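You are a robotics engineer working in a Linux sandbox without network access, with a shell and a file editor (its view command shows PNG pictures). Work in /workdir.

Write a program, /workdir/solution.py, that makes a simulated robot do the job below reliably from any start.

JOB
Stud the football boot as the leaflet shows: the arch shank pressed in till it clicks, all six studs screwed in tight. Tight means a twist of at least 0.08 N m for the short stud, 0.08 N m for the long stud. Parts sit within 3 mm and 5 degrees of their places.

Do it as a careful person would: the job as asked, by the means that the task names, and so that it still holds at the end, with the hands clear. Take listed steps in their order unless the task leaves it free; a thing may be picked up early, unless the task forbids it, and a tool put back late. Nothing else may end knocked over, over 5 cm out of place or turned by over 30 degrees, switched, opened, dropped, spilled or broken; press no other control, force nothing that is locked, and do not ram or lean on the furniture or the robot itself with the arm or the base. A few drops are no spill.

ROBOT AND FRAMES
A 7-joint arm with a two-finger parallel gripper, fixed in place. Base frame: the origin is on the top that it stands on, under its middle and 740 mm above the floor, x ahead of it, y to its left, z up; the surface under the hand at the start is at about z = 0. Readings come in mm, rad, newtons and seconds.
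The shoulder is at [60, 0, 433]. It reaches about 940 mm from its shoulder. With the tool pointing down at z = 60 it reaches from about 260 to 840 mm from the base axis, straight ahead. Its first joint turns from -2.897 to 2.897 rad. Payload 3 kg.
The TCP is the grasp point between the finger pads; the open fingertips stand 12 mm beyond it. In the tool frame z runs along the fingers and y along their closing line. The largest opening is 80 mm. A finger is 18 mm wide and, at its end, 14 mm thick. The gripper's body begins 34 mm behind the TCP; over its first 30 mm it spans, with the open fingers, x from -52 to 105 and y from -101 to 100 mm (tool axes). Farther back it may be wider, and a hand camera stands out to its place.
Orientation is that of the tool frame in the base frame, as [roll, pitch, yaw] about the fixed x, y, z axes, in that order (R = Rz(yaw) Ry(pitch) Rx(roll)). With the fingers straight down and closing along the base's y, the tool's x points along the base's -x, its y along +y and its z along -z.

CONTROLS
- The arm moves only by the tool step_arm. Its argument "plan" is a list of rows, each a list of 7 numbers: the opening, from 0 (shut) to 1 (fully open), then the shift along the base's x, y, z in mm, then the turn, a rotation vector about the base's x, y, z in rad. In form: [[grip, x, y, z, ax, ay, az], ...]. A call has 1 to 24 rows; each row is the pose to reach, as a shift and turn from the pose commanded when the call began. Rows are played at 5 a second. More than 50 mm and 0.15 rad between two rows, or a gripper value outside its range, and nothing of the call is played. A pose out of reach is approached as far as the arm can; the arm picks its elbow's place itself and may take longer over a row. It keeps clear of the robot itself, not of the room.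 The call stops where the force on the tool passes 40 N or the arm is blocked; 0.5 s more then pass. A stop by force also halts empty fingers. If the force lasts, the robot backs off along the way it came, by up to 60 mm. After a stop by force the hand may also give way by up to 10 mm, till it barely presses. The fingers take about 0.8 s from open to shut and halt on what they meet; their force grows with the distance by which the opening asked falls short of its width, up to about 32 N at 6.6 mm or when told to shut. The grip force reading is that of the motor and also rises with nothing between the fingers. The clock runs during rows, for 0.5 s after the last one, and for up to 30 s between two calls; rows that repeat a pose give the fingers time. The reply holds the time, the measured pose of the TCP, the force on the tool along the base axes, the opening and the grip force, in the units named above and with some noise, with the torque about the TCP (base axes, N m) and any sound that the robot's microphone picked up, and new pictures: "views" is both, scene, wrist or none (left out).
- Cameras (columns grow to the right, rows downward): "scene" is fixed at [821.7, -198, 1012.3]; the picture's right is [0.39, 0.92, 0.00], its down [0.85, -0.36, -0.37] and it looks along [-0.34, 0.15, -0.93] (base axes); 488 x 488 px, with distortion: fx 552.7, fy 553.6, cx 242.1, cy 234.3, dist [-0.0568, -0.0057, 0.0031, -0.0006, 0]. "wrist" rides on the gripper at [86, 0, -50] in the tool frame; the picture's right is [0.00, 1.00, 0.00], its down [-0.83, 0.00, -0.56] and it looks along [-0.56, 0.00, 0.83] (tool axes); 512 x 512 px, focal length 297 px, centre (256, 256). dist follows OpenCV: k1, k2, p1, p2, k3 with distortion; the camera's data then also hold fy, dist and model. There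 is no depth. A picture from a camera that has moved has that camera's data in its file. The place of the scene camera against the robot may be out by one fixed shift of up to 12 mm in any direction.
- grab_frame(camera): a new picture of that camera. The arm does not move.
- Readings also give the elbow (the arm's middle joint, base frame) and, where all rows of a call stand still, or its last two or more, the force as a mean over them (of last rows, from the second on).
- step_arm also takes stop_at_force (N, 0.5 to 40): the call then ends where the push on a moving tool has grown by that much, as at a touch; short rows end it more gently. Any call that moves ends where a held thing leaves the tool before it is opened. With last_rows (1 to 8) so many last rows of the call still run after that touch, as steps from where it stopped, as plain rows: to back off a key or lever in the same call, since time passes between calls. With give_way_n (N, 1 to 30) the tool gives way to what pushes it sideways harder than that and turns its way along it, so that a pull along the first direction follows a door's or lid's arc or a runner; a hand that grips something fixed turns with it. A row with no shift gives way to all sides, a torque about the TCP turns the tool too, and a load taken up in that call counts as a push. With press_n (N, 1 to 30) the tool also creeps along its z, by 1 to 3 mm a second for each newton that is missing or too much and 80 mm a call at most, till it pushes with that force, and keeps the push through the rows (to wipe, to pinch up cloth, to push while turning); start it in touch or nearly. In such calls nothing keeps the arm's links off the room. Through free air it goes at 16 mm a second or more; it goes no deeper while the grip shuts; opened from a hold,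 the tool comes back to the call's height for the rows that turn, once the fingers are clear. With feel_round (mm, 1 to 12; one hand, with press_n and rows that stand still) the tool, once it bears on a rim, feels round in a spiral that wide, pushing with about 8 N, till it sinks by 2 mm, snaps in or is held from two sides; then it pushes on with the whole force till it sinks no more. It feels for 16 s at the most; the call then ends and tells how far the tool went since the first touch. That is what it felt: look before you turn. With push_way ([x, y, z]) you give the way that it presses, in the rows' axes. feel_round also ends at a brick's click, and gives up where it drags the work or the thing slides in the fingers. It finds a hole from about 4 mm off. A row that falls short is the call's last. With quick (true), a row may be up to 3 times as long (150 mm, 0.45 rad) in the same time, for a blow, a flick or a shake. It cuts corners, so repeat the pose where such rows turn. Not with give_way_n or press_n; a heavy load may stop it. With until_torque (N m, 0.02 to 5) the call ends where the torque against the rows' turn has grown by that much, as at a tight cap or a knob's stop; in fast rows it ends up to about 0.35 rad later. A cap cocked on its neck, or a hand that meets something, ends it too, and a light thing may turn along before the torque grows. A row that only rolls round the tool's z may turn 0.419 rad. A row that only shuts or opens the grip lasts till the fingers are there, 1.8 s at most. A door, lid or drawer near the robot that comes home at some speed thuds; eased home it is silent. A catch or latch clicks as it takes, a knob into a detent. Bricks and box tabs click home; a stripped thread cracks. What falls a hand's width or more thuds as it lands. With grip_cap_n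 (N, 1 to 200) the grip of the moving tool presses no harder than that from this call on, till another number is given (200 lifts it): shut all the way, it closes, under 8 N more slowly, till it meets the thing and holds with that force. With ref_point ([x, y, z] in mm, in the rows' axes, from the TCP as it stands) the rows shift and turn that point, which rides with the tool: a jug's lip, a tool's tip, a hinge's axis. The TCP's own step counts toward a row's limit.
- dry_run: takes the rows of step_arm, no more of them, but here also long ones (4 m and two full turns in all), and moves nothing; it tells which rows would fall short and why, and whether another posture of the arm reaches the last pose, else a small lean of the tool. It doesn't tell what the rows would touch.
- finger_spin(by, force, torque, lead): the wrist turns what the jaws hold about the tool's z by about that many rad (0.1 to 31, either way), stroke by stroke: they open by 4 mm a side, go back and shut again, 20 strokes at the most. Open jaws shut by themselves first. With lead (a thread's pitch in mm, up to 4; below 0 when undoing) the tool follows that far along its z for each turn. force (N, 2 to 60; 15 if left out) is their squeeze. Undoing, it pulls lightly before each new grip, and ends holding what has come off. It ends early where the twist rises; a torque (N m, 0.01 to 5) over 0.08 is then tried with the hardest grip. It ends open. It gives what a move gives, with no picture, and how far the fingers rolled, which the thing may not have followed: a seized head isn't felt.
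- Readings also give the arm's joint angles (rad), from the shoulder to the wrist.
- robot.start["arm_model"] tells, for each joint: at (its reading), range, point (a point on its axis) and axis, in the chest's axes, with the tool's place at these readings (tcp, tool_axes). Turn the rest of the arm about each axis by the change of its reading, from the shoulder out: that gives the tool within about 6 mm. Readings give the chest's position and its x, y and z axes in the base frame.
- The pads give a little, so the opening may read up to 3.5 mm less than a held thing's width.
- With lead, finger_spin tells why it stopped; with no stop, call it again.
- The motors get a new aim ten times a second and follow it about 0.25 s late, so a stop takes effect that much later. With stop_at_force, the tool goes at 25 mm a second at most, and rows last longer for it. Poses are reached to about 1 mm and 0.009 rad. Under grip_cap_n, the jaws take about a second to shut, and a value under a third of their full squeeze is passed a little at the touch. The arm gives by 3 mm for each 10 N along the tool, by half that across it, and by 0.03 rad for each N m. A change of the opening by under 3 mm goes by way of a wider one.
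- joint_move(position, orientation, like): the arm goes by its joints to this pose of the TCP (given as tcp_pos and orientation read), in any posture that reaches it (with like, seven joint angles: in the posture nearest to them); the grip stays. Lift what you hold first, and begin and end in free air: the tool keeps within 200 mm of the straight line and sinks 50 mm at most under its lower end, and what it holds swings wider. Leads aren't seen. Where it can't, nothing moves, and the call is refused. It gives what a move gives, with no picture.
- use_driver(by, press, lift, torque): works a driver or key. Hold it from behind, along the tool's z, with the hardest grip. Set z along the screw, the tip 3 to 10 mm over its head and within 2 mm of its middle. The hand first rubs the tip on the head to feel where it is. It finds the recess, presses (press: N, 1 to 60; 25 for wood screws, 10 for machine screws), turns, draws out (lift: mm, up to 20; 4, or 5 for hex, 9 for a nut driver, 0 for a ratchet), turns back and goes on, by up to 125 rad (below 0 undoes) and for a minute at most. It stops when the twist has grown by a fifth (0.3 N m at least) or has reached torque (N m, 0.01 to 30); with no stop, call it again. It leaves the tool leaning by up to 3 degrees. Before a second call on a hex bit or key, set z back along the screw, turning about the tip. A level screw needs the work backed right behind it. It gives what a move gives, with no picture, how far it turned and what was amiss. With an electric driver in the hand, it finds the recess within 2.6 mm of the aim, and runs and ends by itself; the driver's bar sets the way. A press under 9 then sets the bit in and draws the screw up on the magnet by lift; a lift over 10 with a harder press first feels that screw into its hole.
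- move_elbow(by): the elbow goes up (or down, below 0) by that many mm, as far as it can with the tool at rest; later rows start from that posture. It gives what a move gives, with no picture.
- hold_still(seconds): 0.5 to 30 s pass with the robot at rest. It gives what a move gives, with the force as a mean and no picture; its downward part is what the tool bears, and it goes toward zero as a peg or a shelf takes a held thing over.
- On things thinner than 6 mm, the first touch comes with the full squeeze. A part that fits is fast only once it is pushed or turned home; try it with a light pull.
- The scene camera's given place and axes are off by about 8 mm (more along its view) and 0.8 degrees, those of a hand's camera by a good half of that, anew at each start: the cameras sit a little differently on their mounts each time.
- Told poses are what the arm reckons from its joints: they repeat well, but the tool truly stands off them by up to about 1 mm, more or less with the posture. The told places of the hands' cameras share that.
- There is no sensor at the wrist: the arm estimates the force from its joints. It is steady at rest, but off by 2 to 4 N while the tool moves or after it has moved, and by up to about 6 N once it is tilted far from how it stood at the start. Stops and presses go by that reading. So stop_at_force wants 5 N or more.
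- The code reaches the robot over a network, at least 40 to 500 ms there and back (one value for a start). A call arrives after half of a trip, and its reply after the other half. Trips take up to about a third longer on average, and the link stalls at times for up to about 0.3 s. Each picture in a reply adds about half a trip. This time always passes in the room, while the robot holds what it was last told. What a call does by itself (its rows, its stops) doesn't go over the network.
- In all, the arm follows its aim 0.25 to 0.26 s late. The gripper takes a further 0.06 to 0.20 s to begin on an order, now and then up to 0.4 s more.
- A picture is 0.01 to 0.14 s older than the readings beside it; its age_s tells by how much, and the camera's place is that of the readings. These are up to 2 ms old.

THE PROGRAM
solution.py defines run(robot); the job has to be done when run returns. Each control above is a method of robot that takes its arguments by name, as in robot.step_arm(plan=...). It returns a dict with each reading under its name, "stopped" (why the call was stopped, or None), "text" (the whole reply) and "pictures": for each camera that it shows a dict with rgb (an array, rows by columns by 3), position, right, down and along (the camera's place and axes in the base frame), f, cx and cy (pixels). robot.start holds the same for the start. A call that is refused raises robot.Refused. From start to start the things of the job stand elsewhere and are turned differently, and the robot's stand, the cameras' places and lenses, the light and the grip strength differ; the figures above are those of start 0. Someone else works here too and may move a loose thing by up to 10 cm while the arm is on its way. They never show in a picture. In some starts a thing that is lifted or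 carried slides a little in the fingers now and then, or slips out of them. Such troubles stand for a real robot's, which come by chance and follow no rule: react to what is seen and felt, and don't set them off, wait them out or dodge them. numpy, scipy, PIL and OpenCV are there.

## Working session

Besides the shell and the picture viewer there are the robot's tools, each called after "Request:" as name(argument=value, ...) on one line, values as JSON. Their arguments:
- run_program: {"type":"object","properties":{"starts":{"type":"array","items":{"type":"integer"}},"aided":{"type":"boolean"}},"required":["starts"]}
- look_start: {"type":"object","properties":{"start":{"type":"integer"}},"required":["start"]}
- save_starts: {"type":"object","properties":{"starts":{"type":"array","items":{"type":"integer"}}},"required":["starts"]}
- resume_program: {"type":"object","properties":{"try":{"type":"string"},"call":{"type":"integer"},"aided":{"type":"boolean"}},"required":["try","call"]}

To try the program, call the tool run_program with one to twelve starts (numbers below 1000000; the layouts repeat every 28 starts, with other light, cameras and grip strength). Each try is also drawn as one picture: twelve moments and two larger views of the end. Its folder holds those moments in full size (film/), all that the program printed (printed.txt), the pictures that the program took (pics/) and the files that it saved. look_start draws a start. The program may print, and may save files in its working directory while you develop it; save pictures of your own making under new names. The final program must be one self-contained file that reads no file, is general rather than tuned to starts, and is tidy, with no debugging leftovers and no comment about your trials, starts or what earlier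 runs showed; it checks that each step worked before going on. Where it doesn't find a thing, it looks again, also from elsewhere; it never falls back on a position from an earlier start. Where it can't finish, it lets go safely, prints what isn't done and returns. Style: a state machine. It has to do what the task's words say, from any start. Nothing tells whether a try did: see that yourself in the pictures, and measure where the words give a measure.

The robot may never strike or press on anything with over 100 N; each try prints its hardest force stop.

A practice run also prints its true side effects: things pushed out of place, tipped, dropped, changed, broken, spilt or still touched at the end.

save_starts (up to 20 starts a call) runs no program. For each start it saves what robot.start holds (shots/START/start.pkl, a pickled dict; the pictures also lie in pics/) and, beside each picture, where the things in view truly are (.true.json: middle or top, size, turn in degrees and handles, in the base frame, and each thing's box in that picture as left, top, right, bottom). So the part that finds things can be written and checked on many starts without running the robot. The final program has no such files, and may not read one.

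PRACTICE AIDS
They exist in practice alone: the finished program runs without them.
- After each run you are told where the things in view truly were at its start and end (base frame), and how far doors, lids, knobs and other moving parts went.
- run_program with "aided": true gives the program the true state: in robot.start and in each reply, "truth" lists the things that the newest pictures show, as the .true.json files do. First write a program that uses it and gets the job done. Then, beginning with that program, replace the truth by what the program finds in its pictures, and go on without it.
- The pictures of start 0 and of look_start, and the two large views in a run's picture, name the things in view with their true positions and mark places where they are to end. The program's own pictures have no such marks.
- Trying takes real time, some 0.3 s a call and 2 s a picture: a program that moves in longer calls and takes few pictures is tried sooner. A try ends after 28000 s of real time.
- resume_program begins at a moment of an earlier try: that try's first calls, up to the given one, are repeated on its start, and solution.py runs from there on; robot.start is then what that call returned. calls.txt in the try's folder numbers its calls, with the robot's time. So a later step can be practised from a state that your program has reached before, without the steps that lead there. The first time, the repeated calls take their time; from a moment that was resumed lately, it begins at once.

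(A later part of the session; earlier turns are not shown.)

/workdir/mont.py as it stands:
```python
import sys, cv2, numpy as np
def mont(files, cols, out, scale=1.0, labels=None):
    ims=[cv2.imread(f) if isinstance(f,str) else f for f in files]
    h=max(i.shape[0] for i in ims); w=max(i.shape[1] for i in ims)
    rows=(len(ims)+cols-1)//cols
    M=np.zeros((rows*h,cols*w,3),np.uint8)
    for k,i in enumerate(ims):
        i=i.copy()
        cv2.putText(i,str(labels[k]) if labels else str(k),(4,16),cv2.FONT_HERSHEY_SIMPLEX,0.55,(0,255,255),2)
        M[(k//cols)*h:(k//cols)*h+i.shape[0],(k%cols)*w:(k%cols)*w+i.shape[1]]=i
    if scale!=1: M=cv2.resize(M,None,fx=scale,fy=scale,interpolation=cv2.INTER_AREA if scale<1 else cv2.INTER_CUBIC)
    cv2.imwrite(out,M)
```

```bash
cd /workdir && cat src/55_survey.py src/60_plan.py
```

```text
class BenchMap:
    """Several pictures merged into one view of the bench from above, in the boot's axes."""
    STEP = 1.5

    def __init__(self, pictures, boot, blockers):
        middle, reach = (BENCH_HIGH + BENCH_LOW) / 2, (BENCH_HIGH - BENCH_LOW) / 2 - 12
        self.boot = boot
        self.grid = boot.point(level_grid(np.append(middle, 12 - boot.origin[2]), reach, self.STEP))
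        layers = np.ma.stack([self.layer(picture, blockers) for picture in pictures])
        merged = np.ma.median(layers, 0).filled(0)
        self.shade, self.contrast = merged[..., :3], merged[..., 3]

    def layer(self, picture, blockers):
        """One picture's shades and fine contrast, masked where it does not show the bench."""
        shown = picture.shows(self.grid, blockers)
        level = np.log(picture.sample(self.grid) + 12)
        filled = np.where(shown[..., None], level, np.median(level[shown], 0) if shown.any() else 0)
        bench = cv2.medianBlur((filled[::3, ::3] * 45).astype(np.uint8), 33).astype(np.float32) / 45
        shade = level - cv2.resize(bench, shown.shape[::-1])
        grey = shade.mean(-1)
        contrast = blur(np.abs(blur(grey, 0.7) - blur(grey, 3)) * shown, 3)
        return np.ma.array(np.dstack([shade, contrast]), mask=np.dstack([~shown] * 4))

    def patches(self, mask, thinnest):
        """The rectangles round a mask's patches, as (centre, axes, length, width)."""
        mask = cv2.morphologyEx(mask.astype(np.uint8), cv2.MORPH_CLOSE, disc(3))
        mask = cv2.morphologyEx(mask, cv2.MORPH_OPEN, disc(thinnest / 2 / self.STEP))
        for outline in cv2.findContours(mask, cv2.RETR_EXTERNAL, cv2.CHAIN_APPROX_NONE)[0]:
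            middle, sides, angle = cv2.minAreaRect(outline)
            axes = about_z(self.boot.yaw + np.radians(angle + 90 * (sides[1] > sides[0])))
            yield sample(self.grid, np.array(middle)), axes, (max(sides) + 1) * self.STEP, (min(sides) + 1) * self.STEP

    def holders(self):
        """Boxes round the wooden stud holders."""
        red, green, blue = np.moveaxis(self.shade, -1, 0)
        wood = (red - blue > 0.3) & (red - green < 0.6)
        return sum((Boxes.of((-length / 2, length / 2, -width / 2, width / 2, 0, HOLDER_HEIGHT, 0))
                    .placed(centre * [1, 1, 0], axes) for centre, axes, length, width in self.patches(wood, 26)),
                   Boxes.of())

    def parts(self, fixtures):
        """Likely parts of each kind, the likeliest first."""
        apart = fixtures.distance(self.grid * [1, 1, 0] + 3 * UP).min(-1)
        red = self.shade[..., 0] - self.shade[..., 1] > 0.6
        found = [Part(SHORT_STUD, centre, np.eye(3), -abs(length - 18))
                 for centre, _, length, _ in self.patches(red, 7) if length < 45]
        dark = (self.shade[..., 0] < -0.55) & ~red & (apart > 3)
        found += [Part(SHANK, centre, axes, -abs(length - 53) - abs(width - 18))
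                  for centre, axes, length, width in self.patches(dark, 9) if 25 < length < 90 and width < 45]
        silver = blur(LONG_STUD.tint(self.shade) * (self.shade[..., 0] > -0.7), 2) * self.contrast * (apart > 5)
        for row, column in np.argwhere((silver == cv2.dilate(silver, disc(10))) & (silver > 0.015)):
            found.append(Part(LONG_STUD, self.grid[row, column], np.eye(3), silver[row, column]))
        return sorted(found, key=lambda part: -part.fit)


# --------------------------------------------------------------------------------------------------
# Planning: where to look from, how to take hold of a part and how to set it down
# --------------------------------------------------------------------------------------------------

ALL_ROUND = np.radians(np.arange(0, 360, 15))
PICK_LEANS = np.radians(np.arange(-36, 53, 4))
LAY_LEANS = np.radians([-32, 48])
STEEPEST_INSERTION = np.radians(66)
ENTRY_DEPTH, LAY_GAP = 1.5, 1.5


@dataclass(eq=False)
class Seat:
    """A place in the sole, in the boot's frame."""
    kind: Kind
    spot: np.ndarray
    filled: bool = False
    done: bool = False

    @property
    def name(self):
        if self.kind is SHANK:
            return self.kind.name
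        row = "heel" if self.spot[0] < 0 else "ball" if self.spot[0] < 50 else "toe"
        return f"{self.kind.name} at the {row}, on the side {'towards' if self.spot[1] > 0 else 'away from'} the leaflet"

    def part(self, boot, depth):
        """Its part, with the foot so far below the sole's face."""
        return Part(self.kind, boot.point(self.spot + (self.kind.foot - depth) * UP), about_z(boot.yaw))


@dataclass
class Approach:
    """A tool pose at the work, the straight way back from it and a posture at the end of that way."""
    index: int
    place: np.ndarray
    axes: np.ndarray
    back: np.ndarray
    q: np.ndarray


@dataclass
class Hold:
    """How a part sits in the hand (its pose in the tool's frame), and how wide it is there."""
    part: Part
    width: float

    @property
    def upright_lean(self):
        """The tool's lean at which the part stands upright."""
        return np.arctan2(self.part.axes[0, 2], -self.part.axes[2, 2])



def fingertip_drop(offset, lean):
    """How far the fingers' ends reach below a held part's origin."""
    sine, cosine = np.sin(lean), np.cos(lean)
    corner = np.maximum(12 * cosine + 9 * np.abs(sine), -7 * cosine + 11.5 * np.abs(sine))
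    return corner + offset[..., 0] * sine - offset[..., 2] * cosine


class Planner:
    """Finds poses and postures that keep clear of given obstacles."""

    def __init__(self, arm):
        self.arm, self.model = arm, arm.model

    def effort(self, q):
        return self.model.strain(q)[0] + 0.15 * norm(q - self.arm.q)

    def views(self, target, distances, leans, cost, obstacles, blockers=None):
        """Postures in which the hand's camera looks at a point, the best first."""
        yaw, lean, distance = combinations(ALL_ROUND[::2], np.radians(leans), distances)
        axes = tool_axes(yaw, lean)
        looks = axes @ CAMERA_LOOK
        eyes = target - distance[:, None] * looks
        places, costs = eyes - axes @ CAMERA_PLACE, cost(looks, distance)
        good = clearance(hand_boxes(FULL_OPENING).placed(places, axes), obstacles) > self.arm.TRAVEL_GAP
        if blockers is not None:
            good &= ~blockers.hide(eyes, target)
        order = np.argsort(costs)
        order = order[good[order]]
        for first in range(0, len(order), 60):
            index, q = self.model.postures(places[order[first:first + 60]], axes[order[first:first + 60]])
            index = order[first + index]
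            free = self.model.link_room(q, obstacles) > self.arm.TRAVEL_GAP
            yield from q[self.best_of_each(index, costs[index] + self.effort(q), free)]

    @staticmethod
    def best_of_each(index, costs, good):
        """Which of the good postures is the cheapest for each pose, the cheapest of them first."""
        order = np.argsort(costs)
        order = order[good[order]]
        return order[np.sort(np.unique(index[order], return_index=True)[1])]

    def approaches(self, places, axes, backs, costs, opening, obstacles, variants=1):
        """Those of some tool poses that the arm can go into and out of, roughly the cheapest first.

        Where the poses come in runs of variants, only the best of each run is offered.
        """
        near = obstacles.only(obstacles.distance(places[::variants]).min(0) < 260)
        costs, opening = costs.astype(float), np.broadcast_to(opening, len(costs))
        for width in np.unique(opening[np.isfinite(costs)]):
            for shape, shares, least, ample in ((HAND, (0, 0.4, 1), 2.0, 16), (finger_boxes(width), (0, 0.12, 0.4), 0.6, 6)):
                for share in shares:
                    left = np.isfinite(costs) & (opening == width)
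                    gaps = clearance(shape.placed((places + share * backs)[left], axes[left]), near, ample)
                    costs[left] += np.where(gaps > least, least / np.maximum(gaps, least) - least / ample, np.inf)
        order = costs.reshape(-1, variants).argmin(1) + np.arange(0, len(costs), variants)
        order = sorted(order[np.isfinite(costs[order])], key=costs.__getitem__)
        for first in range(0, len(order), 40):
            batch = np.array(order[first:first + 40])
            index, q = self.model.postures(places[batch], axes[batch])
            index = batch[index]
            outer, good = self.model.solve((places + backs)[index], axes[index], q, rounds=12, relax=0)
            room = np.minimum(self.model.link_room(q, obstacles), self.model.link_room(outer, obstacles))
            total = costs[index] + self.effort(q) + 6 / np.maximum(room, 1)
            good &= (room > 6) & (norm(outer - q) < 0.7)
            for j in self.best_of_each(index, total, good):
                yield Approach(index[j], places[index[j]], axes[index[j]], backs[index[j]], outer[j])

    def settings(self, hold, centres, lean, yaws, obstacles):
        """Approaches from above that bring a held part's origin to one of some points."""
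        which, yaw = combinations(np.arange(len(centres)), yaws)
        axes = tool_axes(yaw, lean + 0 * yaw)
        for approach in self.approaches(centres[which] - axes @ hold.part.centre, axes, np.tile(35 * UP, (len(yaw), 1)),
                                        0.4 * which, hold.width + 8, obstacles):
            approach.index = which[approach.index]
            yield approach

    def insertions(self, hold, seats, boot, obstacles):
        """Approaches that enter a held part in one of some seats."""
        kind = hold.part.kind
        centres = np.array([seat.part(boot, ENTRY_DEPTH).centre for seat in seats])
        yaws = boot.yaw + (np.array([0, np.pi]) if kind is SHANK else ALL_ROUND)
        return self.settings(hold, centres, hold.upright_lean, yaws, obstacles)

    def picks(self, part, square, obstacles, laying_down):
        """Approaches to a part, each with its hold, the opening to come with and the lean to let go at."""
        kind = part.kind
        on_end = kind is not SHANK and abs(part.axes[2, 2]) > 0.95
        yaw, lean = combinations((square if on_end else heading(part.axes[:, 0])) + ALL_ROUND, PICK_LEANS)
        axes = tool_axes(yaw, lean)
        held = np.swapaxes(axes, 1, 2) @ part.axes
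        extent = held[:, 1] @ kind.mesh.middle.T
        width, aside = np.ptp(extent, axis=1).round(), (extent.max(1) + extent.min(1)) / 2
        end_lean, end_height, costs = self.release(kind, held, lean, laying_down)

        x, z = np.array([0, -2, 2, -4, 4.0]), kind.deepest_grip + np.arange(0, 4.6, 0.5)
        offsets = np.stack(np.broadcast_arrays(x[:, None], -aside[:, None, None], z), -1)
        clear = (fingertip_drop(offsets, lean[:, None, None]) < kind.depth(part.axes) - 1.3) \
            & (fingertip_drop(offsets, end_lean[:, None, None]) < end_height[:, None, None] - 1.0)
        offsets = np.take_along_axis(offsets, clear.argmax(2)[..., None, None], 2)[:, :, 0]
        slack = np.where(clear.any(2), 0.1 * np.abs(x) + 0.04 * (offsets[..., 2] - z[0] + 2) ** 2, np.inf)

        pose, shift, along_fingers = combinations(np.arange(len(yaw)), np.arange(len(x)), [0, 1])
        places = part.centre - apply(axes[pose], offsets[pose, shift])
        backs = 45 * np.where(along_fingers[:, None], -axes[pose, :, 2], UP)
        costs = costs[pose] + slack[pose, shift] + 0.1 * along_fingers
        for spare in (16, 8):
            for approach in self.approaches(places, axes[pose], backs, costs, width[pose] + spare, obstacles, 2 * len(x)):
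                i = pose[approach.index]
                hold = Hold(Part(kind, offsets[i, shift[approach.index]], held[i]), width[i])
                yield approach, hold, width[i] + spare, end_lean[i]

    @staticmethod
    def release(kind, held, lean, laying_down):
        """For some grips: the lean to let go at, the part's height over the ground then, and a cost."""
        upright_lean = np.arctan2(held[:, 0, 2], -held[:, 2, 2])
        skew = np.arccos(np.minimum(np.abs(held[:, 1]).max(1) if kind is SHANK else
                                    np.maximum(np.abs(held[:, 1, 2]), norm(held[:, 1, :2])), 1))
        turnable = (np.abs(held[:, 1, 2]) < 0.05) & (skew < 0.05)
        if not laying_down:
            fits = turnable & (np.abs(upright_lean) < STEEPEST_INSERTION) & ((kind is not SHANK) | (np.abs(held[:, 1, 1]) > 0.9))
            costs = 1.2 * np.abs(lean) + 0.8 * np.abs(upright_lean) + 0.5 * upright_lean ** 2
            return upright_lean, 0 * lean + kind.foot - ENTRY_DEPTH, np.where(fits, costs, np.inf)
        needed = upright_lean - np.clip(upright_lean, *LAY_LEANS)
        rests = np.sort(np.append(kind.rests[kind.rests < 1.6], np.radians([100, 110, 120, 180])))
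        tilt = np.sign(needed) * rests[np.searchsorted(rests, np.abs(needed) - 1e-3)]
        end_lean = np.where(turnable, np.clip(upright_lean - tilt, *LAY_LEANS), lean)
        after = tool_axes(0 * lean, end_lean) @ held
        costs = 0.6 * np.abs(lean) + 0.4 * np.abs(end_lean) + 5 * np.arccos(np.clip(after[:, 2, 2], -1, 1)) + 3 * skew
        return end_lean, np.array([kind.depth(a) for a in after]) + LAY_GAP, np.where((kind is SHANK) & (skew > 0.3), np.inf, costs)
```

```bash
cd /workdir && cat src/70_job.py dev_tail.py dev.py t19.py
```

```text
# --------------------------------------------------------------------------------------------------
# The job
# --------------------------------------------------------------------------------------------------

class State(Enum):
    FIND_BOOT = auto()
    SURVEY = auto()
    CHOOSE = auto()
    INSPECT = auto()
    PICK = auto()
    LAY_DOWN = auto()
    INSERT = auto()
    PRESS = auto()
    SCREW = auto()
    RECOVER = auto()
    FINISH = auto()
    END = auto()


class Job:
    """A state machine: each state's method does its step, checks it and names the next state."""
    MOST_TROUBLES, MOST_SURVEYS = 25, 8
    TIGHT_TORQUE = 0.13

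    def __init__(self, robot):
        self.robot, self.arm = robot, Arm(robot)
        self.planner = Planner(self.arm)
        self.mount = np.zeros(6)
        self.boot = self.leaflet = self.holders = None
        self.seats = [Seat(SHANK, SLOT)] + [Seat(SHORT_STUD, SOCKETS[i]) for i in (3, 5, 2, 4)] \
            + [Seat(LONG_STUD, SOCKETS[i]) for i in (1, 0)]
        self.loose = []
        self.part = self.hold = self.seat = None
        self.troubles = self.surveys = 0

    def run(self):
        state = State.FIND_BOOT
        while state is not State.END:
            try:
                state = getattr(self, state.name.lower())()
            except Trouble as trouble:
                print(f"{state.name}: {trouble}")
                self.troubles += 1
                state = State.RECOVER if state is not State.FINISH else State.END
        for seat in self.seats:
            if not seat.done:
                print(f"Not done: the {seat.name}.")

    # What is where

    def furniture(self):
        boxes = STAND + self.boot.boxes(BOOT + BOOT_PLATE + WALLS)
        return boxes if self.leaflet is None else boxes + self.leaflet.boxes(LEAFLET)

    def obstacles(self, but=None):
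        """Everything that the hand has to keep clear of, but for one loose part or one seat's part."""
        boxes = TABLE + self.furniture() + self.holders
        for part in self.loose:
            if part is not but and (but is not self.part or self.part is None or norm(part.centre - but.centre) > 12):
                boxes = boxes + part.boxes.grown(1.5)
        for seat in self.seats:
            if seat.filled and seat is not but:
                boxes = boxes + seat.part(self.boot, seat.kind.home if seat.done else 0).boxes
        return boxes

    def floors(self, point):
        """The heights of whatever a part near this point could rest on."""
        low = self.holders + self.boot.boxes(BOOT_PLATE)
        under = low.distance(point * [1, 1, 0]) < 10
        return np.unique(np.append((low.centre + low.half)[under, 2].round(), 0))

    def open_seats(self, kind):
        return [seat for seat in self.seats if seat.kind is kind and not seat.filled]

    # Looking

    def snap(self):
        data = self.robot.grab_frame(camera="wrist")["pictures"]["wrist"]
        return Picture(data, self.mount, finger_boxes(self.arm.opening).grown(4).placed(self.arm.place, self.arm.axes))

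    def reach_any(self, postures, obstacles):
        """Go to the first of some postures to which there is a way; tells whether there was one."""
        for q in islice(postures, 5):
            try:
                self.arm.travel(q, obstacles)
                return True
            except NoWay as e:
                print('noway', e)
                continue
        return False

    def look(self, target, distances, leans, cost, obstacles, blockers=None):
        """A list with the picture from the cheapest viewpoint that can be reached, or an empty one."""
        views = self.planner.views(target, distances, leans, cost, obstacles, blockers)
        return [self.snap()] if self.reach_any(views, obstacles) else []

    def look_closely(self, target, earlier, steepness):
        """A close picture at about this angle from the vertical, from a new side."""
        def cost(looks, distance):
            alike = sum(3 * np.exp(4 * (looks @ picture.axes[:, 2] - 1)) for picture in earlier)
            return distance / 45 + 2.5 * np.abs(np.arccos(-looks[:, 2]) - np.radians(steepness)) + alike

        blockers = (self.furniture() + COLUMN).grown(6)
        blockers = blockers.only(blockers.distance(target) > 0)
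        return self.look(target, [115, 140, 170, 210, 270], [-22, -10, 4, 18, 32], cost, self.obstacles(), blockers)

    # The states

    def find_boot(self):
        """Find the boot roughly before going anywhere: where it stands tells where the walls are."""
        for attempt in range(9):
            shown = self.robot.grab_frame(camera="scene")["pictures"]["scene"]
            self.boot = find_boot(self.snap()) or find_boot(Picture(shown, np.zeros(6)))
            if self.boot:
                break
            roll = [1.2, -1.2, -1.2, -1.2, 1.2, 1.2, 1.2, 1.2, -1.2][attempt]
            self.arm.slide(self.arm.place + 12 * UP, about_z(roll) @ self.arm.axes, step=25)
        else:
            print("The boot was not found.")
            return State.END
        self.arm.set_opening(FULL_OPENING)
        seen = self.look(self.boot.origin, [300, 350, 420], [10, 22, 34], lambda looks, far: far / 100 + 8 * looks[:, 2],
                         ANYTHING_UNSEEN + self.furniture().grown(30))
        self.boot = find_boot(seen[0]) if seen else None
        if not self.boot:
            raise Trouble("the boot is not where it seemed to be")
        return State.SURVEY

    def survey(self):
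        """Look the whole bench over from above; each survey looks from somewhere else."""
        if self.surveys == self.MOST_SURVEYS:
            return State.FINISH
        self.arm.set_opening(FULL_OPENING)
        shift, slant = 50 * self.arm.random.normal(size=2) * (self.surveys > 0), 0.25 * (self.surveys % 2)
        self.surveys += 1
        pictures = []
        for spot in ((-260, -150), (0, -170), (260, -150), (260, 130), (0, 130), (-260, 130)):
            pictures += self.look(self.boot.point(np.append(spot + shift, 0)) * [1, 1, 0], [420, 470, 540], [8, 20, 34],
                                  lambda looks, far: far / 200 + 3 * np.abs(np.arccos(-looks[:, 2]) - slant),
                                  ANYTHING_UNSEEN + self.furniture())
        if len(pictures) < 3:
            raise Trouble("the bench cannot be looked over")
        first = self.holders is None
        if first:
            self.boot, _ = calibrate(pictures, self.boot, self.mount)
        self.leaflet = find_leaflet(pictures, self.boot) or self.leaflet
        if self.leaflet is None:
            raise Trouble("the leaflet was not found")
        if first:
            self.measure_boot(pictures)
        bench = BenchMap(pictures, self.boot, self.obstacles_to_view())
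        self.holders = bench.holders()
        self.loose = bench.parts(self.furniture() + self.holders)
        return State.CHOOSE

    def obstacles_to_view(self):
        return STAND + COLUMN + self.boot.boxes(BOOT).grown(2) + self.leaflet.boxes(LEAFLET).grown(3)

    def measure_boot(self, pictures):
        """Look at the sockets from all round, which also shows how the camera sits on its mount."""
        close = []
        for steepness in (0.6, 0.6, 0.6, 0.1):
            def cost(looks, far):
                alike = sum(6 * np.exp(4 * (looks @ picture.axes[:, 2] - 1)) for picture in close)
                return far / 60 + 4 * np.abs(np.arccos(-looks[:, 2]) - steepness) + alike
            close += self.look(self.boot.origin, [185, 230], [0, 14, 30], cost, TABLE.grown(25) + self.furniture())
        self.boot, sightings = calibrate(pictures + close, self.boot, self.mount)
        if sightings < 20:
            raise Trouble("the sockets were not seen well enough")

    def choose(self):
        """Take up the first step of the leaflet that is not done."""
        waiting = [seat for seat in self.seats if not seat.done]
        if not waiting:
            return State.FINISH
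        kind = waiting[0].kind
        self.seat = next((seat for seat in waiting if seat.kind is kind and seat.filled), None)
        if self.seat:
            return State.PRESS if kind is SHANK else State.SCREW
        self.part = next((part for part in self.loose if part.kind is kind), None)
        return State.INSPECT if self.part else State.SURVEY

    def inspect(self):
        """Measure how the chosen part lies, with more pictures for as long as that is in doubt."""
        self.arm.set_opening(FULL_OPENING)
        kind, guess, pictures = self.part.kind, self.part.centre, []
        for steepness in (55, 50, 10, 45, 30):
            pictures += self.look_closely(guess, pictures, steepness)
            if len(pictures) < 2:
                continue
            best, second = fit_part(kind, pictures, guess, self.floors(guess))[:2]
            print('fit', kind.name, len(pictures), best.centre, np.degrees(np.arccos(best.axes[2, 2].clip(-1, 1))).round(), round(best.fit), round(second.fit))
            if best.fit < kind.least_fit or len(pictures) > 2 and best.fit - second.fit > 12:
                break
        self.loose.remove(self.part)
        if len(pictures) < 2 or best.fit < kind.least_fit:
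            self.part = None
            return State.CHOOSE
        self.part = best
        self.loose = [best] + [part for part in self.loose if best.boxes.distance(part.centre).min() > 5]
        return State.PICK

    def pick_plans(self):
        """Ways to take the part: first those that lead straight into a seat, then those that set it down better."""
        part, around, seats = self.part, self.obstacles(but=self.part), self.open_seats(self.part.kind)
        leads_on = {}
        for approach, hold, opening, lean in self.planner.picks(part, self.boot.yaw, around, laying_down=False):
            key = round(lean, 2), *hold.part.centre
            if key not in leads_on:
                leads_on[key] = any(self.planner.insertions(hold, seats, self.boot, around))
            if leads_on[key]:
                yield approach, hold, opening, None
        yield from self.planner.picks(part, self.boot.yaw, around, laying_down=True)

    def pick(self):
        """Go above the part, see that it is still there, grip it and lift it."""
        part = self.part
        for approach, hold, opening, self.lay_lean in islice(self.pick_plans(), 6):
            self.arm.set_opening(opening)
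            if self.reach_any([approach.q], self.obstacles()):
                break
        else:
            self.loose.append(self.loose.pop(0))
            raise Trouble(f"the {part.kind.name} cannot be reached")
        print('pick', np.degrees([hold.upright_lean, np.arcsin(approach.axes[2, 0])]).round(), hold.part.centre, opening, self.lay_lean, approach.q)
        self.arm.settle(approach.place + approach.back, approach.axes)
        again = refit_part(part, self.snap())
        print('again', again.centre - part.centre, round(again.fit))
        if again.fit < part.kind.least_fit / 2 or norm(again.centre - part.centre) > 3.5:
            return State.INSPECT
        place = approach.place + (again.centre - part.centre) / 2
        self.arm.slide(place + approach.back / 4, approach.axes, stop_at_force=12)
        if not self.arm.reply["stopped"]:
            self.arm.slide(place, approach.axes, step=4, rest=2, stop_at_force=12)
        print('at', self.arm.place - place, self.arm.reply["stopped"], self.arm.reply["contact_force"])
        if norm(self.arm.place - place) < 2.5:
            self.arm.set_opening(0)
        gripped = self.arm.grip == 0 and -4 < self.arm.opening - hold.width < 1.5
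        print('width', self.arm.opening)
        if not gripped:
            self.arm.set_opening(opening)
        self.arm.slide(self.arm.place + approach.back + 3 * UP, step=8, rest=1)
        if not gripped:
            raise Trouble(f"the {part.kind.name} was not gripped")
        self.loose.remove(part)
        self.hold, self.part = hold, None
        return State.INSERT if self.lay_lean is None else State.LAY_DOWN

    def check_hold(self):
        """See that the part is still in the fingers, and how it sits there."""
        if self.arm.opening < self.hold.width - 5:
            self.hold = None
            raise Trouble("the part has slipped out of the fingers")
        picture = self.snap()

    def carry(self, approaches):
        """Take the held part to the start of the first of some approaches that can be reached."""
        for approach in islice(approaches, 6):
            if self.reach_any([approach.q], self.obstacles()):
                self.check_hold()
                return approach
        raise NoWay("there is no way to carry the part")

    def let_go(self):
        self.arm.set_opening(self.hold.width + 8)
        self.arm.slide(self.arm.place + 35 * UP, step=8, rest=1)
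        self.hold = None

    def free_spots(self):
        """Roomy places on the bench at an easy reach, the nearest first."""
        spots = self.boot.point(level_grid(np.array([0, -60, 0]), (440, 200), 40).reshape(-1, 3)) * [1, 1, 0]
        room = (self.furniture() + self.holders).distance(spots + 8 * UP).min(1)
        for part in self.loose:
            room = np.minimum(room, 1.5 * norm(part.centre - spots))
        cost = 300 / np.clip(room, 1, 170) + np.abs(norm(spots) - 530) / 100 + norm(spots - self.arm.place) / 600
        return spots[np.argsort(cost)[:5]]

    def lay_down(self):
        """Set the held part down in a roomy place, nearer to upright than it was."""
        kind, lean = self.hold.part.kind, self.lay_lean
        axes = tool_axes(0.0, lean) @ self.hold.part.axes
        centres = self.free_spots() + (kind.depth(axes) + LAY_GAP) * UP
        approach = self.carry(self.planner.settings(self.hold, centres, lean, ALL_ROUND, self.obstacles()))
        self.arm.settle(approach.place + 8 * UP, approach.axes)
        self.arm.slide(approach.place - LAY_GAP * UP, step=1.5, rest=2, stop_at_force=6)
        print('laid', self.arm.place - approach.place, self.arm.reply["stopped"])
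        self.part = Part(kind, centres[approach.index], approach.axes @ self.hold.part.axes)
        self.loose.insert(0, self.part)
        self.let_go()
        return State.INSPECT

    def insert(self):
        """Bring the held part over a seat, lower it in by feel and let go."""
        kind, seats = self.hold.part.kind, self.open_seats(self.hold.part.kind)
        approach = self.carry(self.planner.insertions(self.hold, seats, self.boot, self.obstacles()))
        self.seat = seats[approach.index]
        level = approach.place[2] + ENTRY_DEPTH
        print('insert', self.seat.spot, approach.q)
        self.arm.settle(approach.place + 6 * UP, approach.axes)
        self.arm.slide(approach.place - 6 * UP, step=1, stop_at_force=7)
        print('depth', level - self.arm.place[2], (self.arm.place - approach.place)[:2], self.arm.reply["contact_force"], self.arm.reply["stopped"], "heard" in self.arm.reply["text"])
        if level - self.arm.place[2] < 1.0:
            self.arm.rows(np.zeros((4, 6)), press_n=8, feel_round=4, push_way=[0, 0, -1])
            print('felt', level - self.arm.place[2], (self.arm.place - approach.place)[:2], self.arm.reply["stopped"])
        if level - self.arm.place[2] < 1.0:
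            raise Trouble(f"the {kind.name} does not go in")
        self.seat.clicked = "snap" in self.arm.reply["text"]
        self.seat.filled = True
        self.let_go()
        return State.CHOOSE

    def go_over_seat(self, height, opening, yaws):
        """Bring the upright tool to a height over the seat, coming from above."""
        places = np.tile(self.boot.point(self.seat.spot + height * UP), (len(yaws), 1))
        self.arm.set_opening(opening)
        for approach in islice(self.planner.approaches(places, tool_axes(yaws), 0 * places + 30 * UP, 0 * yaws, opening,
                                                       self.obstacles(but=self.seat)), 6):
            if self.reach_any([approach.q], self.obstacles()):
                self.arm.settle(approach.place + 16 * UP, approach.axes)
                return approach
        raise Trouble("the arm cannot get over the seat")

    def press(self):
        """Press the shank home with the shut fingertips."""
        approach = self.go_over_seat(26, 0, self.boot.yaw + ALL_ROUND[::6])
        self.arm.slide(approach.place - 12 * UP, step=1.5, stop_at_force=20)
        print('press', self.arm.place[2] - self.boot.origin[2], self.arm.reply["contact_force"], "snap" in self.arm.reply["text"], self.seat.clicked)
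        self.seat.done = True
        self.arm.slide(self.arm.place + 40 * UP, rest=1)
        return State.CHOOSE

    def screw(self):
        """Grip the stud from above and turn it in until it is tight."""
        approach = self.go_over_seat(STUD_FOOT - STUD_UNDERSIDE - ENTRY_DEPTH + 13.5, 2 * STUD_RADIUS + 10, ALL_ROUND)
        self.arm.slide(approach.place, approach.axes, step=4, rest=2, stop_at_force=12)
        self.arm.set_opening(0)
        print('regrip', self.arm.place - approach.place, self.arm.opening, self.arm.reply["contact_force"])
        for _ in range(3):
            reply = self.arm.call("finger_spin", by=31, lead=0.8, torque=self.TIGHT_TORQUE)
            print('spin', self.arm.place - approach.place, reply["stopped"], [l for l in reply["text"].split("\n") if "rolled" in l or "strokes" in l or "heard" in l], reply["clock"])
            if "torque asked" in (reply["stopped"] or ""):
                self.seat.done = True
                break
        self.arm.grip = self.arm.opening / FULL_OPENING
        self.arm.slide(self.arm.place + 40 * UP, rest=1)
        if not self.seat.done:
            raise Trouble("the stud does not get tight")
        return State.CHOOSE

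    def recover(self):
        if self.troubles > 3:
            return State.FINISH
        if self.boot is None:
            return State.FIND_BOOT
        if self.holders is None:
            return State.SURVEY
        self.arm.slide(self.arm.place + 30 * UP, stop_at_force=12)
        if self.hold:
            self.lay_lean = np.clip(self.hold.upright_lean, BENCH_LEANS[0], BENCH_LEANS[-1])
            return State.LAY_DOWN
        return State.CHOOSE

    def finish(self):
        self.arm.slide(self.arm.place + 60 * UP, stop_at_force=12)
        return State.END


def run(robot):
    Job(robot).run()


import pickle, time, builtins, traceback, sys
_f = open('notes.txt', 'w')
np.set_printoptions(precision=2, suppress=True, linewidth=200)
_J = None
def print(*a): builtins.print('%5.0f' % _J.arm.reply['clock'], *a, file=_f, flush=True)
class Spy:
    def __init__(s, robot): s._r = robot; s.start = robot.start; s.Refused = robot.Refused; s.log = []; s.truth = {}; s.stops = []
    def __getattr__(s, name):
        f = getattr(s._r, name)
        def g(**k):
            try: o = f(**k)
            except s.Refused as e:
                print('REFUSED', name, str(e)[:80], _J.arm.q, np.array(k.get('like', 0))); raise
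            fr = sys._getframe(1); names = []
            while fr: names.append(fr.f_code.co_name); fr = fr.f_back
            if o.get('stopped') and ('40 N' in o['stopped'] or 'blocked' in o['stopped']): print('HARDSTOP', names[:6], o['stopped'][:70], np.array(o['tcp_pos']), np.array(o['joint angles']))
            if 'heard' in o.get('text', ''): print('HEARD', names[2:5], [l for l in o['text'].split('\n') if 'heard' in l])
            if name == 'grab_frame' and k['camera'] == 'wrist':
                tag = next((t for n, t in (('measure_boot', 'calib'), ('survey', 'survey'), ('find_boot', 'find'), ('inspect', 'close'), ('check_hold', 'hold'), ('pick', 'pre')) if n in names), names[2])
                a = _J.arm; P = _J.part; H = _J.hold
                for t in o.get('truth') or []:
                    if 'stud' not in t['name'] and 'shank' not in t['name'] or 'holder' in t['name']: s.truth[t['name']] = t
                s.log.append(dict(name=tag, pic=o['pictures']['wrist'], p=a.place, R=a.axes, q=a.q, w=a.opening, truth=o.get('truth'), clock=a.reply['clock'], n=_J.surveys,
                                  guess=P and (P.kind.name, P.centre, P.axes), hold=H and (H.part.kind.name, H.part.centre, H.part.axes)))
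                if tag == 'hold' and o.get('truth') and H:
                    T = [t for t in o['truth'] if t['name'] == H.part.kind.name]
                    if T:
                        t = min(T, key=lambda t: norm(t['centre'] - a.place)); mid = H.part.centre + H.part.axes[:, 2] * {'arch shank': 0, 'short stud': -0.6, 'long stud': 1.0}[t['name']]
                        print('  true hold error', (t['centre'] - a.place) @ a.axes - mid, 'tilt', t['tilt'])
            return o
        return g
def run(robot):
    global _J
    spy = Spy(robot); _J = Job(spy); t0 = time.time()
    try: _J.run()
    except Exception: print('CRASH', traceback.format_exc())
    print('END done', sum(s.done for s in _J.seats), 'troubles', _J.troubles, 'surveys', _J.surveys, 'real %.0f cpu %.0f' % (time.time() - t0, time.process_time()))
    if _J.boot: pickle.dump(dict(log=spy.log, truth=list(spy.truth.values()), start=robot.start, boot=(_J.boot.origin, _J.boot.yaw), mount=_J.mount), open('log.pkl', 'wb'))
import pickle, glob, time, sys
from mont import mont
for f in sorted(glob.glob('/workdir/src/*.py')): exec(compile(open(f).read(), f, 'exec'))
np.set_printoptions(precision=2, suppress=True, linewidth=170)
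def load(path):
    D=pickle.load(open(path,'rb')); D['boot']=Pose(*D['boot'])
    for l in D['log']:
        l['P']=Picture(l['pic'],D['mount'],finger_boxes(l['w']).grown(4).placed(l['p'],l['R'])); del l['pic']
    return D
def true_leaflet(D):
    t=[t for t in D['truth'] if t['name']=='leaflet'][0]
    yaw=np.radians(t['yaw']); return Pose(np.array(t['centre'])*[1,1,0]+about_z(yaw)@[0,-93,0],yaw)
def tri(obs):
    A=np.zeros((3,3));b=np.zeros(3)
    for P,uv in obs:
        d=unit(P.axes@np.r_[(np.array(uv)-P.centre)/P.focal,1]); M=np.eye(3)-np.outer(d,d);A+=M;b+=M@P.eye
    return np.linalg.solve(A,b)
# offline pick planning on all layouts
from dev import *
from t8 import KIND
L=pickle.load(open('tmp/layouts.pkl','rb'))
class R: Refused=Exception
def job_for(s):
    d=L[s]; r=R(); r.start=d['start']; J=Job(r); J.boot=Pose(*d['boot']); J.leaflet=Pose(*d['leaflet']); J.holders=Boxes(*d['holders']); return J
def part_of(t,yaw=None):
    k=KIND[t['name']]; a=lying(np.radians(t['yaw']) if yaw is None else yaw,np.radians(t['tilt'] if t['tilt']>8 else 0))
    c=np.array(t['centre'],float); c[2]=k.depth(a)+(7 if c[2]>15 else 0); return Part(k,c,a)
def plan(J,part):
    J.part=part; t0=time.time()
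    for n,(ap,hold,op,lay) in enumerate(J.pick_plans()):
        J.arm.reply=dict(J.arm.reply,gripper_width=op)
        try: r=J.arm.route(ap.q,J.obstacles())
        except NoWay:
            if n>4: return 'NOWAY'
            continue
        g=clearance(HAND.placed(ap.place[None],ap.axes[None]),J.obstacles(but=part))[0]
        lean=np.degrees(np.arcsin(ap.axes[2,0]))
        if lay is None and abs(lean)<20 and g>8 and not n and abs(hold.upright_lean)<0.4: return None
        return 'lean %.0f %s off %s w%d op%d gap %.0f try%d legs%d %.0fs'%(lean,'ins %.0f'%np.degrees(hold.upright_lean) if lay is None else 'LAY %.0f'%np.degrees(lay),hold.part.centre.round(1),hold.width,op,g,n,len(r),time.time()-t0)
    return 'NONE %.0fs'%(time.time()-t0)
if __name__=='__main__':
  for s in list(L)[int(sys.argv[1])::2]:
    J=job_for(s); parts=[part_of(t) for t in L[s]['parts'][:7]]
    for p in sorted(parts,key=lambda p:list(KIND.values()).index(p.kind)):
        J.loose=parts; r=plan(J,p)
        if r: print(s%28,p.kind.name[:2],'t%.0f'%np.degrees(np.arccos(p.axes[2,2])),J.boot.local(p.centre)[:2].round(),'r%.0f'%norm(p.centre),r,flush=True)
        parts=[o for o in parts if o is not p]; seat=J.open_seats(p.kind)[0]; seat.filled=seat.done=True
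```

```bash
cd /workdir && cat t20.py t8.py t18.py t17.py t16.py t15.py crops.py mont.py; ls tmp runs | head -120
```

```text
from t19 import *
cases=[(3,167,-142),(15,187,-87),(7,48,69),(11,40,90),(16,87,79),(18,-92,56),(25,-115,-28),(27,-79,57)]
for s,x,y in cases:
    J=job_for(112+s); parts=[part_of(t) for t in L[112+s]['parts'][:7]]; p=min(parts,key=lambda p:norm(J.boot.local(p.centre)[:2]-[x,y]))
    b=J.boot; M=J.arm.model
    yaw,lean,ox=combinations(b.yaw+np.radians(np.arange(0,360,5)),np.radians(np.arange(-40,57,2)),[-4,0,4])
    axes=tool_axes(yaw,lean); best=None
    oz=np.full(len(yaw),np.nan)
    for z in np.arange(11,5.9,-0.5):
        off=np.c_[ox,0*ox,0*ox+z]; oz=np.where(fingertip_drop(off,lean)<9.1,z,oz)
    k=np.isfinite(oz); yaw,lean,ox,oz,axes=yaw[k],lean[k],ox[k],oz[k],axes[k]
    places=p.centre-apply(axes,np.c_[ox,0*ox,oz])
    sets=dict(table=TABLE,boot=b.boxes(BOOT+BOOT_PLATE),leaf=J.leaflet.boxes(LEAFLET),stand=STAND,hold=J.holders)
    G={n:clearance(HAND.placed(places,axes),o,20) for n,o in sets.items()}; G['fing']=clearance(finger_boxes(26).placed(places,axes),sets['boot']+J.holders,20)+1.5
    g=np.min(list(G.values()),0); o=np.argsort(-g)[:150]; o=o[g[o]>min(0,g.max()-3)]
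    print(s,p.centre,'leaflet',b.local(J.leaflet.origin)[:2].round(),np.degrees(J.leaflet.yaw-b.yaw).round(),'base',b.local(np.zeros(3))[:2].round(),'n',len(o))
    i,q=M.postures(places[o],axes[o]); i=o[i]
    def show(tag,j,extra=''): print('   ',tag,'yaw %.0f lean %.0f'%(np.degrees(yaw[j]-b.yaw),np.degrees(lean[j])),ox[j],oz[j],{n:round(float(v[j]),1) for n,v in G.items() if v[j]<12},extra)
    show('hand',o[0])
    if len(q):
        lk=M.link_boxes(q); R_={n:clearance(lk,ob) for n,ob in sets.items()}; R_['col']=M.link_room(q,Boxes.of()); r=np.min(list(R_.values()),0)
        j=np.argmax(np.minimum(r,g[i])); per=[round(float(clearance(lk.only([m]),sum(sets.values(),Boxes.of()))[j])) for m in range(4)]
        show('arm ',i[j],str({n:round(float(v[j])) for n,v in R_.items() if v[j]<30})+str(per)+str(q[j]))
from crops import *
KIND={'arch shank':SHANK,'short stud':SHORT_STUD,'long stud':LONG_STUD}
def groups(pat='runs/00[89]*/log.pkl'):
    for f in sorted(glob.glob(pat)):
        D=load(f); G={}
        for l in D['log']:
            if l['name']=='close': G.setdefault(tuple(l['part']['centre']),[]).append(l)
        for g in G.values(): yield f.split('start')[1].split('/')[0],g[0]['part'],[l['P'] for l in g]
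def overlay(P,part,half=16,size=150):
    im,M=crop(P,part.centre,half,size); e=part.kind.mesh; eye=(P.eye-part.centre)@part.axes
    facing=np.sum(e.faces*(eye-e.middle)[:,None],-1)>0; w=np.where(facing.all(1),e.crease,facing.any(1))
    for uv in P.project(part.centre+e.middle[w>0.4]@part.axes.T): cv2.circle(im,tuple(np.round(M@np.r_[uv,1]).astype(int)),0,(0,255,0),1)
    return im
def tilt(p): return np.degrees(np.arccos(np.clip(p.axes[2,2],-1,1)))
if __name__=='__main__':
  rng=np.random.default_rng(0); ims=[];lab=[]
  for s,t,Ps in groups():
    if sys.argv[1] not in t['name']: continue
    k=KIND[t['name']]; t0=time.time(); c=np.array(t['centre'])
    F=fit_part(k,Ps,c+rng.normal(0,3,3),floors=(0,7) if t['foot_top_z'][0]>3 else (0,))
    p=F[0]; mid=p.centre+p.axes[:,2]*{SHANK:0,SHORT_STUD:-0.6,LONG_STUD:1.0}[k]
    ok=abs(tilt(p)-t['tilt'])<5 and norm(mid-c)<2.5
    print(s,len(Ps),'t',t['tilt'],'OK ' if ok else 'BAD',(mid-c).round(1),' '.join('%.0f:%.0f'%(tilt(p),p.fit) for p in F),'%.1fs'%(time.time()-t0), (round((np.degrees(heading(p.axes[:,0]))-t['yaw']+90)%180-90,1) if k is SHANK else ''))
    if t['tilt'] or not ok or len(ims)<12:
        for P in Ps: ims.append(overlay(P,p,32 if k is SHANK else 16,200)); lab.append('%s t%d'%(s,t['tilt']))
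  mont(ims,9,'tmp/a.png',1,lab)
from crops import *
from t8 import overlay,tilt,KIND
def groups(kind,pat='*'):
    for f in sorted(glob.glob('tmp/groups/%s.pkl'%pat)):
        for g in pickle.load(open(f,'rb')):
            if kind in g['kind']:
                g['P']=[Picture(p,g['mount'],finger_boxes(w).grown(4).placed(o,R)) for p,w,o,R in g.pop('pics')]
                g['k']=KIND[g['kind']]; g['floors']=(0,7) if g['truth'] and g['truth']['centre'][2]>14 else (0,)
                yield g
def middle(p): return p.centre+p.axes[:,2]*{SHANK:0,SHORT_STUD:-0.6,LONG_STUD:1.0}[p.kind]
if __name__=='__main__':
  ims=[];lab=[];S=[];E=[]
  for g in groups(sys.argv[1]):
    t=g['truth']; Ps=g['P'][:int(sys.argv[2])]
    if len(Ps)<2: continue
    F=fit_part(g['k'],Ps,g['guess'],g['floors']); p=F[0]; txt=' '.join('%.0f:%.0f'%(tilt(p),p.fit) for p in F)
    if not t: S.append(round(p.fit)); continue
    e=middle(p)-t['centre']; ok=abs(tilt(p)-t['tilt'])<10 and norm(e)<2.5
    if ok: E.append([*e,p.fit,p.fit-F[1].fit])
    if not ok or t['tilt']>5:
        print(g['run'],'t',t['tilt'],'OK ' if ok else 'BAD',e.round(1),txt)
        for P in Ps: ims.append(overlay(P,p,32 if g['k'] is SHANK else 16,130)); lab.append('%s t%d'%(g['run'][-3:],t['tilt']))
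  E=np.array(E); print(len(E),'ok; err sd',E[:,:3].std(0),'max',np.abs(E[:,:3]).max(0),'fit',np.percentile(E[:,3],[0,5,50]),'margin',np.percentile(E[:,4],[0,5,20,50])); print('absent',sorted(S)[::-1][:8])
  if ims: mont(ims,9,'tmp/%s.png'%sys.argv[1],1,lab)
# cache close-up groups (cropped) for fit evaluation
from dev import *
import os
KIND={'arch shank':SHANK,'short stud':SHORT_STUD,'long stud':LONG_STUD}
os.makedirs('tmp/groups',exist_ok=True)
for f in sorted(glob.glob(sys.argv[1]+'/log.pkl')):
    name='tmp/groups/'+f.split('/')[1]+'.pkl'
    if os.path.exists(name): continue
    D=pickle.load(open(f,'rb')); G=[]; last=None
    for l in D['log']:
        if l['name'] in ('close','look','look_closely') and l['truth'] is not None:
            key=tuple(l['guess'][1])
            if key!=last: G.append([])
            G[-1].append(l); last=key
        else: last=None
    out=[]
    for g in G:
        kind,c,_=g[0]['guess']
        ts=[min([t for t in l['truth'] if t['name']==kind],key=lambda t:norm((t['centre']-c)[:2]),default=None) for l in g]
        ts=[t if t and norm((t['centre']-c)[:2])<16 else None for t in ts]
        if any(ts) and (not all(ts) or max(norm(np.array(t['centre'])-ts[0]['centre']) for t in ts)>1.5): continue
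        out.append(dict(run=f.split('/')[1],kind=kind,guess=c,truth=ts[0],mount=D['mount'],boot=D['boot'],pics=[(l['pic'],l['w'],l['p'],l['R']) for l in g]))
    pickle.dump(out,open(name,'wb'))
from crops import *
L=pickle.load(open('tmp/layouts.pkl','rb')); ims=[];lab=[]
for s,d in L.items():
    b=Pose(*d['boot']); bad=[]
    for c in d['cands']:
        e=min([norm(np.array(t['centre'])[:2]-c[1][:2]) for t in d['parts'] if t['name']==c[0]])
        if e>15 and (c[0]=='long stud' and c[3]>0.045 or c[0]=='arch shank' and c[3]>-15): bad.append(c)
    if len(d['parts'])>7: print(s,[(t['name'][:2],t['centre'],t['tilt'],round(t['when'])) for t in d['parts'][7:]])
    if not bad: continue
    D=load(glob.glob('runs/01[456]_start%d/log.pkl'%s)[0]); sv=[l['P'] for l in D['log'] if l['name']=='survey']
    for c in bad:
        P=min([P for P in sv if P.shows(c[1][None])[0]] or sv,key=lambda P:norm((P.eye-c[1])[:2]))
        ims.append(crop(P,c[1],60,130)[0]); loc=b.local(c[1]); lab.append('%s%d,%d'%(c[0][0],loc[0],loc[1]))
mont(ims,10,'tmp/a.png',1,lab)
# cache per-run facts
from dev import *
KIND={'arch shank':SHANK,'short stud':SHORT_STUD,'long stud':LONG_STUD}
out={}
for f in sorted(glob.glob('runs/01[456]_*/log.pkl')):
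    D=load(f); b=D['boot']; s=int(f.split('start')[1].split('/')[0]); T={}; first={}
    for l in D['log']:
        for t in l['truth']:
            if t['name'] in KIND:
                k=(t['name'],*t['centre'])
                if not any(k[0]==o[0] and norm(np.array(k[1:])-o[1:])<2 for o in T): T[k]=t; t['seen']=l['name']; t['when']=l['clock']
    C=pickle.load(open(f.replace('log.pkl','cands.pkl'),'rb'))
    sv=[l['P'] for l in D['log'] if l['name']=='survey']; lf=find_leaflet(sv,b)
    blk=STAND+COLUMN+b.boxes(BOOT).grown(2)+lf.boxes(LEAFLET).grown(3)
    H=BenchMap(sv,b,blk).holders()
    out[s]=dict(boot=(b.origin,b.yaw),leaflet=(lf.origin,lf.yaw),holders=(H.centre,H.axes,H.half,H.radius),parts=list(T.values()),cands=C,start={k:v for k,v in D['start'].items() if k!='pictures'})
    line=[]
    for n in KIND:
        tr=[t for t in T.values() if t['name']==n and t['seen']!='close']
        d=[min([norm(np.array(t['centre'])[:2]-c[1][:2]) for t in tr],default=99) for c in C if c[0]==n]; sc=[c[3] for c in C if c[0]==n]
        good=[x for x,e in zip(sc,d) if e<15]; bad=[x for x,e in zip(sc,d) if e>=15]
        line.append('%d/%d min %.3g err %.0f | %d max %.3g'%(len(good),len(tr),min(good,default=-99),max([e for e in d if e<15],default=0),len(bad),max(bad,default=-99)))
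    print(s,len(H.half),' || '.join(line),[(t['name'][:2],t['tilt'],b.local(np.array(t['centre']))[:2].round().tolist()) for t in T.values() if t['seen']=='close'])
pickle.dump(out,open('tmp/layouts.pkl','wb'))
from dev import *
import sys
def crop(P,c,half=22,size=150):
    uv=P.project(np.array(c,float)); s=P.focal/norm(P.eye-c)*half
    M=np.array([[size/2/s,0,size/2-uv[0]*size/2/s],[0,size/2/s,size/2-uv[1]*size/2/s]])
    return cv2.warpAffine(P.rgb.astype(np.uint8)[...,::-1].copy(),M,(size,size),flags=cv2.INTER_CUBIC),M
if __name__=='__main__':
    ims=[];lab=[]
    for f in sorted(glob.glob('runs/00[89]*/log.pkl')):
        try: D=load(f)
        except Exception as e: continue
        for l in D['log']:
            if l['name']=='close' and sys.argv[1] in l['part']['name']:
                ims.append(crop(l['P'],np.array(l['part']['centre']))[0]); lab.append(f.split('start')[1].split('/')[0]+' t%.0f d%.0f'%(l['part']['tilt'],norm(l['P'].eye-l['part']['centre'])))
    print(len(ims)); mont(ims,12,'tmp/crops.png',1,lab)
import sys, cv2, numpy as np
def mont(files, cols, out, scale=1.0, labels=None):
    ims=[cv2.imread(f) if isinstance(f,str) else f for f in files]
    h=max(i.shape[0] for i in ims); w=max(i.shape[1] for i in ims)
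    rows=(len(ims)+cols-1)//cols
    M=np.zeros((rows*h,cols*w,3),np.uint8)
    for k,i in enumerate(ims):
        i=i.copy()
        cv2.putText(i,str(labels[k]) if labels else str(k),(4,16),cv2.FONT_HERSHEY_SIMPLEX,0.55,(0,255,255),2)
        M[(k//cols)*h:(k//cols)*h+i.shape[0],(k%cols)*w:(k%cols)*w+i.shape[1]]=i
    if scale!=1: M=cv2.resize(M,None,fx=scale,fy=scale,interpolation=cv2.INTER_AREA if scale<1 else cv2.INTER_CUBIC)
    cv2.imwrite(out,M)
runs:
002_start1
005_start0
006_start0
007_start0
008_start14
008_start3
009_start1
009_start11
009_start12
009_start13
009_start15
009_start16
009_start18
009_start2
009_start21
009_start23
009_start24
009_start8
010_start13
010_start27
012_start22
013_start27
014_start112
014_start113
014_start114
014_start115
014_start116
014_start117
014_start118
014_start119
014_start120
014_start121
014_start122
014_start123
015_start124
015_start125
015_start126
015_start127
015_start128
015_start129
015_start130
015_start131
016_start132
016_start133
016_start134
016_start135
016_start136
016_start137
016_start138
016_start139
017_start27
018_start133

tmp:
a.png
b.png
ba0.pkl
collect.py
crops.png
groups
layouts.pkl
long.png
o1
o1.txt
o2
o2.txt
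o3.txt
probe1.py
probe2.py
sc0.png
sc10.png
sc12.png
sc24.png
scenes.png
short.png
v1.py
v2.py
v3.py
wrists.png
```

View /workdir/start0/pics/000_scene.png

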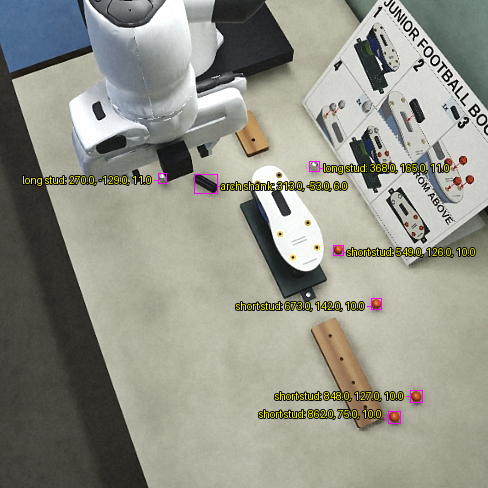

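Request:
look_start(start=25)

```text
clock: 0.0
tcp_pos: [401.4, 140.5, 383.2]
orientation: [-3.141, 0.0, 3.142]
contact_force: [0.0, 0.0, 0.0]
moment: [0.0, 0.0, 0.0]
gripper_width: 79.9
grip_force: 0.0
joint angles: [0.377, -0.494, 0.014, 2.697, 0.007, 0.939, 0.384]
elbow: [-12.0, -27.1, 750.0]
chest position: [-0.1, -0.0, 432.9]
chest axes: [[1.0, -0.0002, 0.0], [0.0002, 1.0, 0.0], [0.0, 0.0, 1.0]]
pictures: runs/019_start25/pics/000_scene.png, runs/019_start25/pics/000_wrist.png
```

View /workdir/runs/019_start25/pics/000_scene.png

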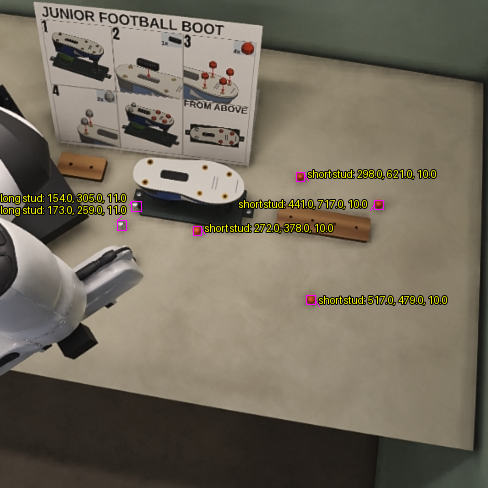

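```bash
cd /workdir && export OMP_NUM_THREADS=1 && time python3 t20.py
```

```text
3 [168.  -36.   10.4] leaflet [-62. 174.] -2.0 base [ 260. -286.] n 51
    hand yaw 315 lean -28 -4 9.0 {'boot': 5.0, 'stand': 5.0} 
    arm  yaw 305 lean -28 -4 9.0 {'boot': 4.0, 'stand': 2.0} {'boot': 0, 'col': 1}[40, 0, 40, 6][ 0.47  0.8  -0.21  2.79  1.53  0.36  1.99]
15 [192.  -18.   10.4] leaflet [ 34. 178.] 4.0 base [ 310. -236.] n 150
    hand yaw 310 lean -16 -4 6.5 {} 
    arm  yaw 310 lean -18 -4 7.0 {'boot': 8.0} {'boot': 24, 'col': 6}[40, 40, 40, 24][-0.4   0.79 -0.07  2.69 -2.09  0.07 -1.41]
7 [539.  203.   10.4] leaflet [-90. 118.] -2.0 base [-490. -136.] n 29
    hand yaw 270 lean -2 -4 6.0 {'boot': -10.0, 'leaf': -8.0} 
    arm  yaw 270 lean -2 -4 6.0 {'boot': -10.0, 'leaf': -8.0} {'leaf': 3}[40, 3, 40, 33][ 0.67  0.84 -0.18  2.12  0.47  0.23  1.66]
11 [480.  375.   10.4] leaflet [ 65. 148.] -3.0 base [-440. -285.] n 17
    hand yaw 270 lean 2 0 6.0 {'boot': -3.0, 'leaf': -2.0} 
    arm  yaw 270 lean 2 0 6.0 {'boot': -3.0, 'leaf': -2.0} {}[40, 39, 40, 32][ 1.13  0.93 -0.32  1.96  0.85  0.37  1.69]
16 [187.  558.   10.4] leaflet [ 32. 131.] 0.0 base [-439. -184.] n 13
    hand yaw 100 lean 8 0 6.0 {'boot': -2.0} 
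    arm  yaw 100 lean 8 0 6.0 {'boot': -2.0} {}[40, 40, 40, 36][ 1.47  0.9  -0.1   1.93 -0.12  0.38 -1.01]
18 [397.  340.   10.4] leaflet [-31. 173.] 8.0 base [-490. -284.] n 99
    hand yaw 315 lean -26 -4 8.5 {'boot': 0.0, 'leaf': 2.0, 'fing': -1.5} 
    arm  yaw 315 lean -26 -4 8.5 {'boot': 0.0, 'leaf': 2.0, 'fing': -1.5} {}[40, 40, 40, 40][ 1.67  1.01 -0.59  2.23  0.4   0.24  1.66]
25 [154.  305.   10.4] leaflet [-111.   98.] 2.0 base [-439. -136.] n 62
    hand yaw 25 lean -22 -4 7.5 {'boot': -5.0, 'stand': -4.0, 'fing': -1.5} 
    arm  yaw 25 lean -22 -4 7.5 {'boot': -5.0, 'stand': -4.0, 'fing': -1.5} {'stand': 22, 'col': 21}[40, 22, 40, 40][-0.19  1.18  0.74  2.65 -2.68  0.82  1.65]
27 [412.  292.   10.4] leaflet [-131.  172.] -2.0 base [-490. -235.] n 92
    hand yaw 295 lean -24 -4 8.0 {'boot': -1.0, 'leaf': 0.0, 'fing': -1.5} 
    arm  yaw 295 lean -24 -4 8.0 {'boot': -1.0, 'leaf': 0.0, 'fing': -1.5} {'leaf': 26}[40, 26, 40, 40][ 1.64  1.03 -0.64  2.22  0.65  0.39  1.68]
real	0m10.146s
user	0m8.095s
sys	0m1.962s
```

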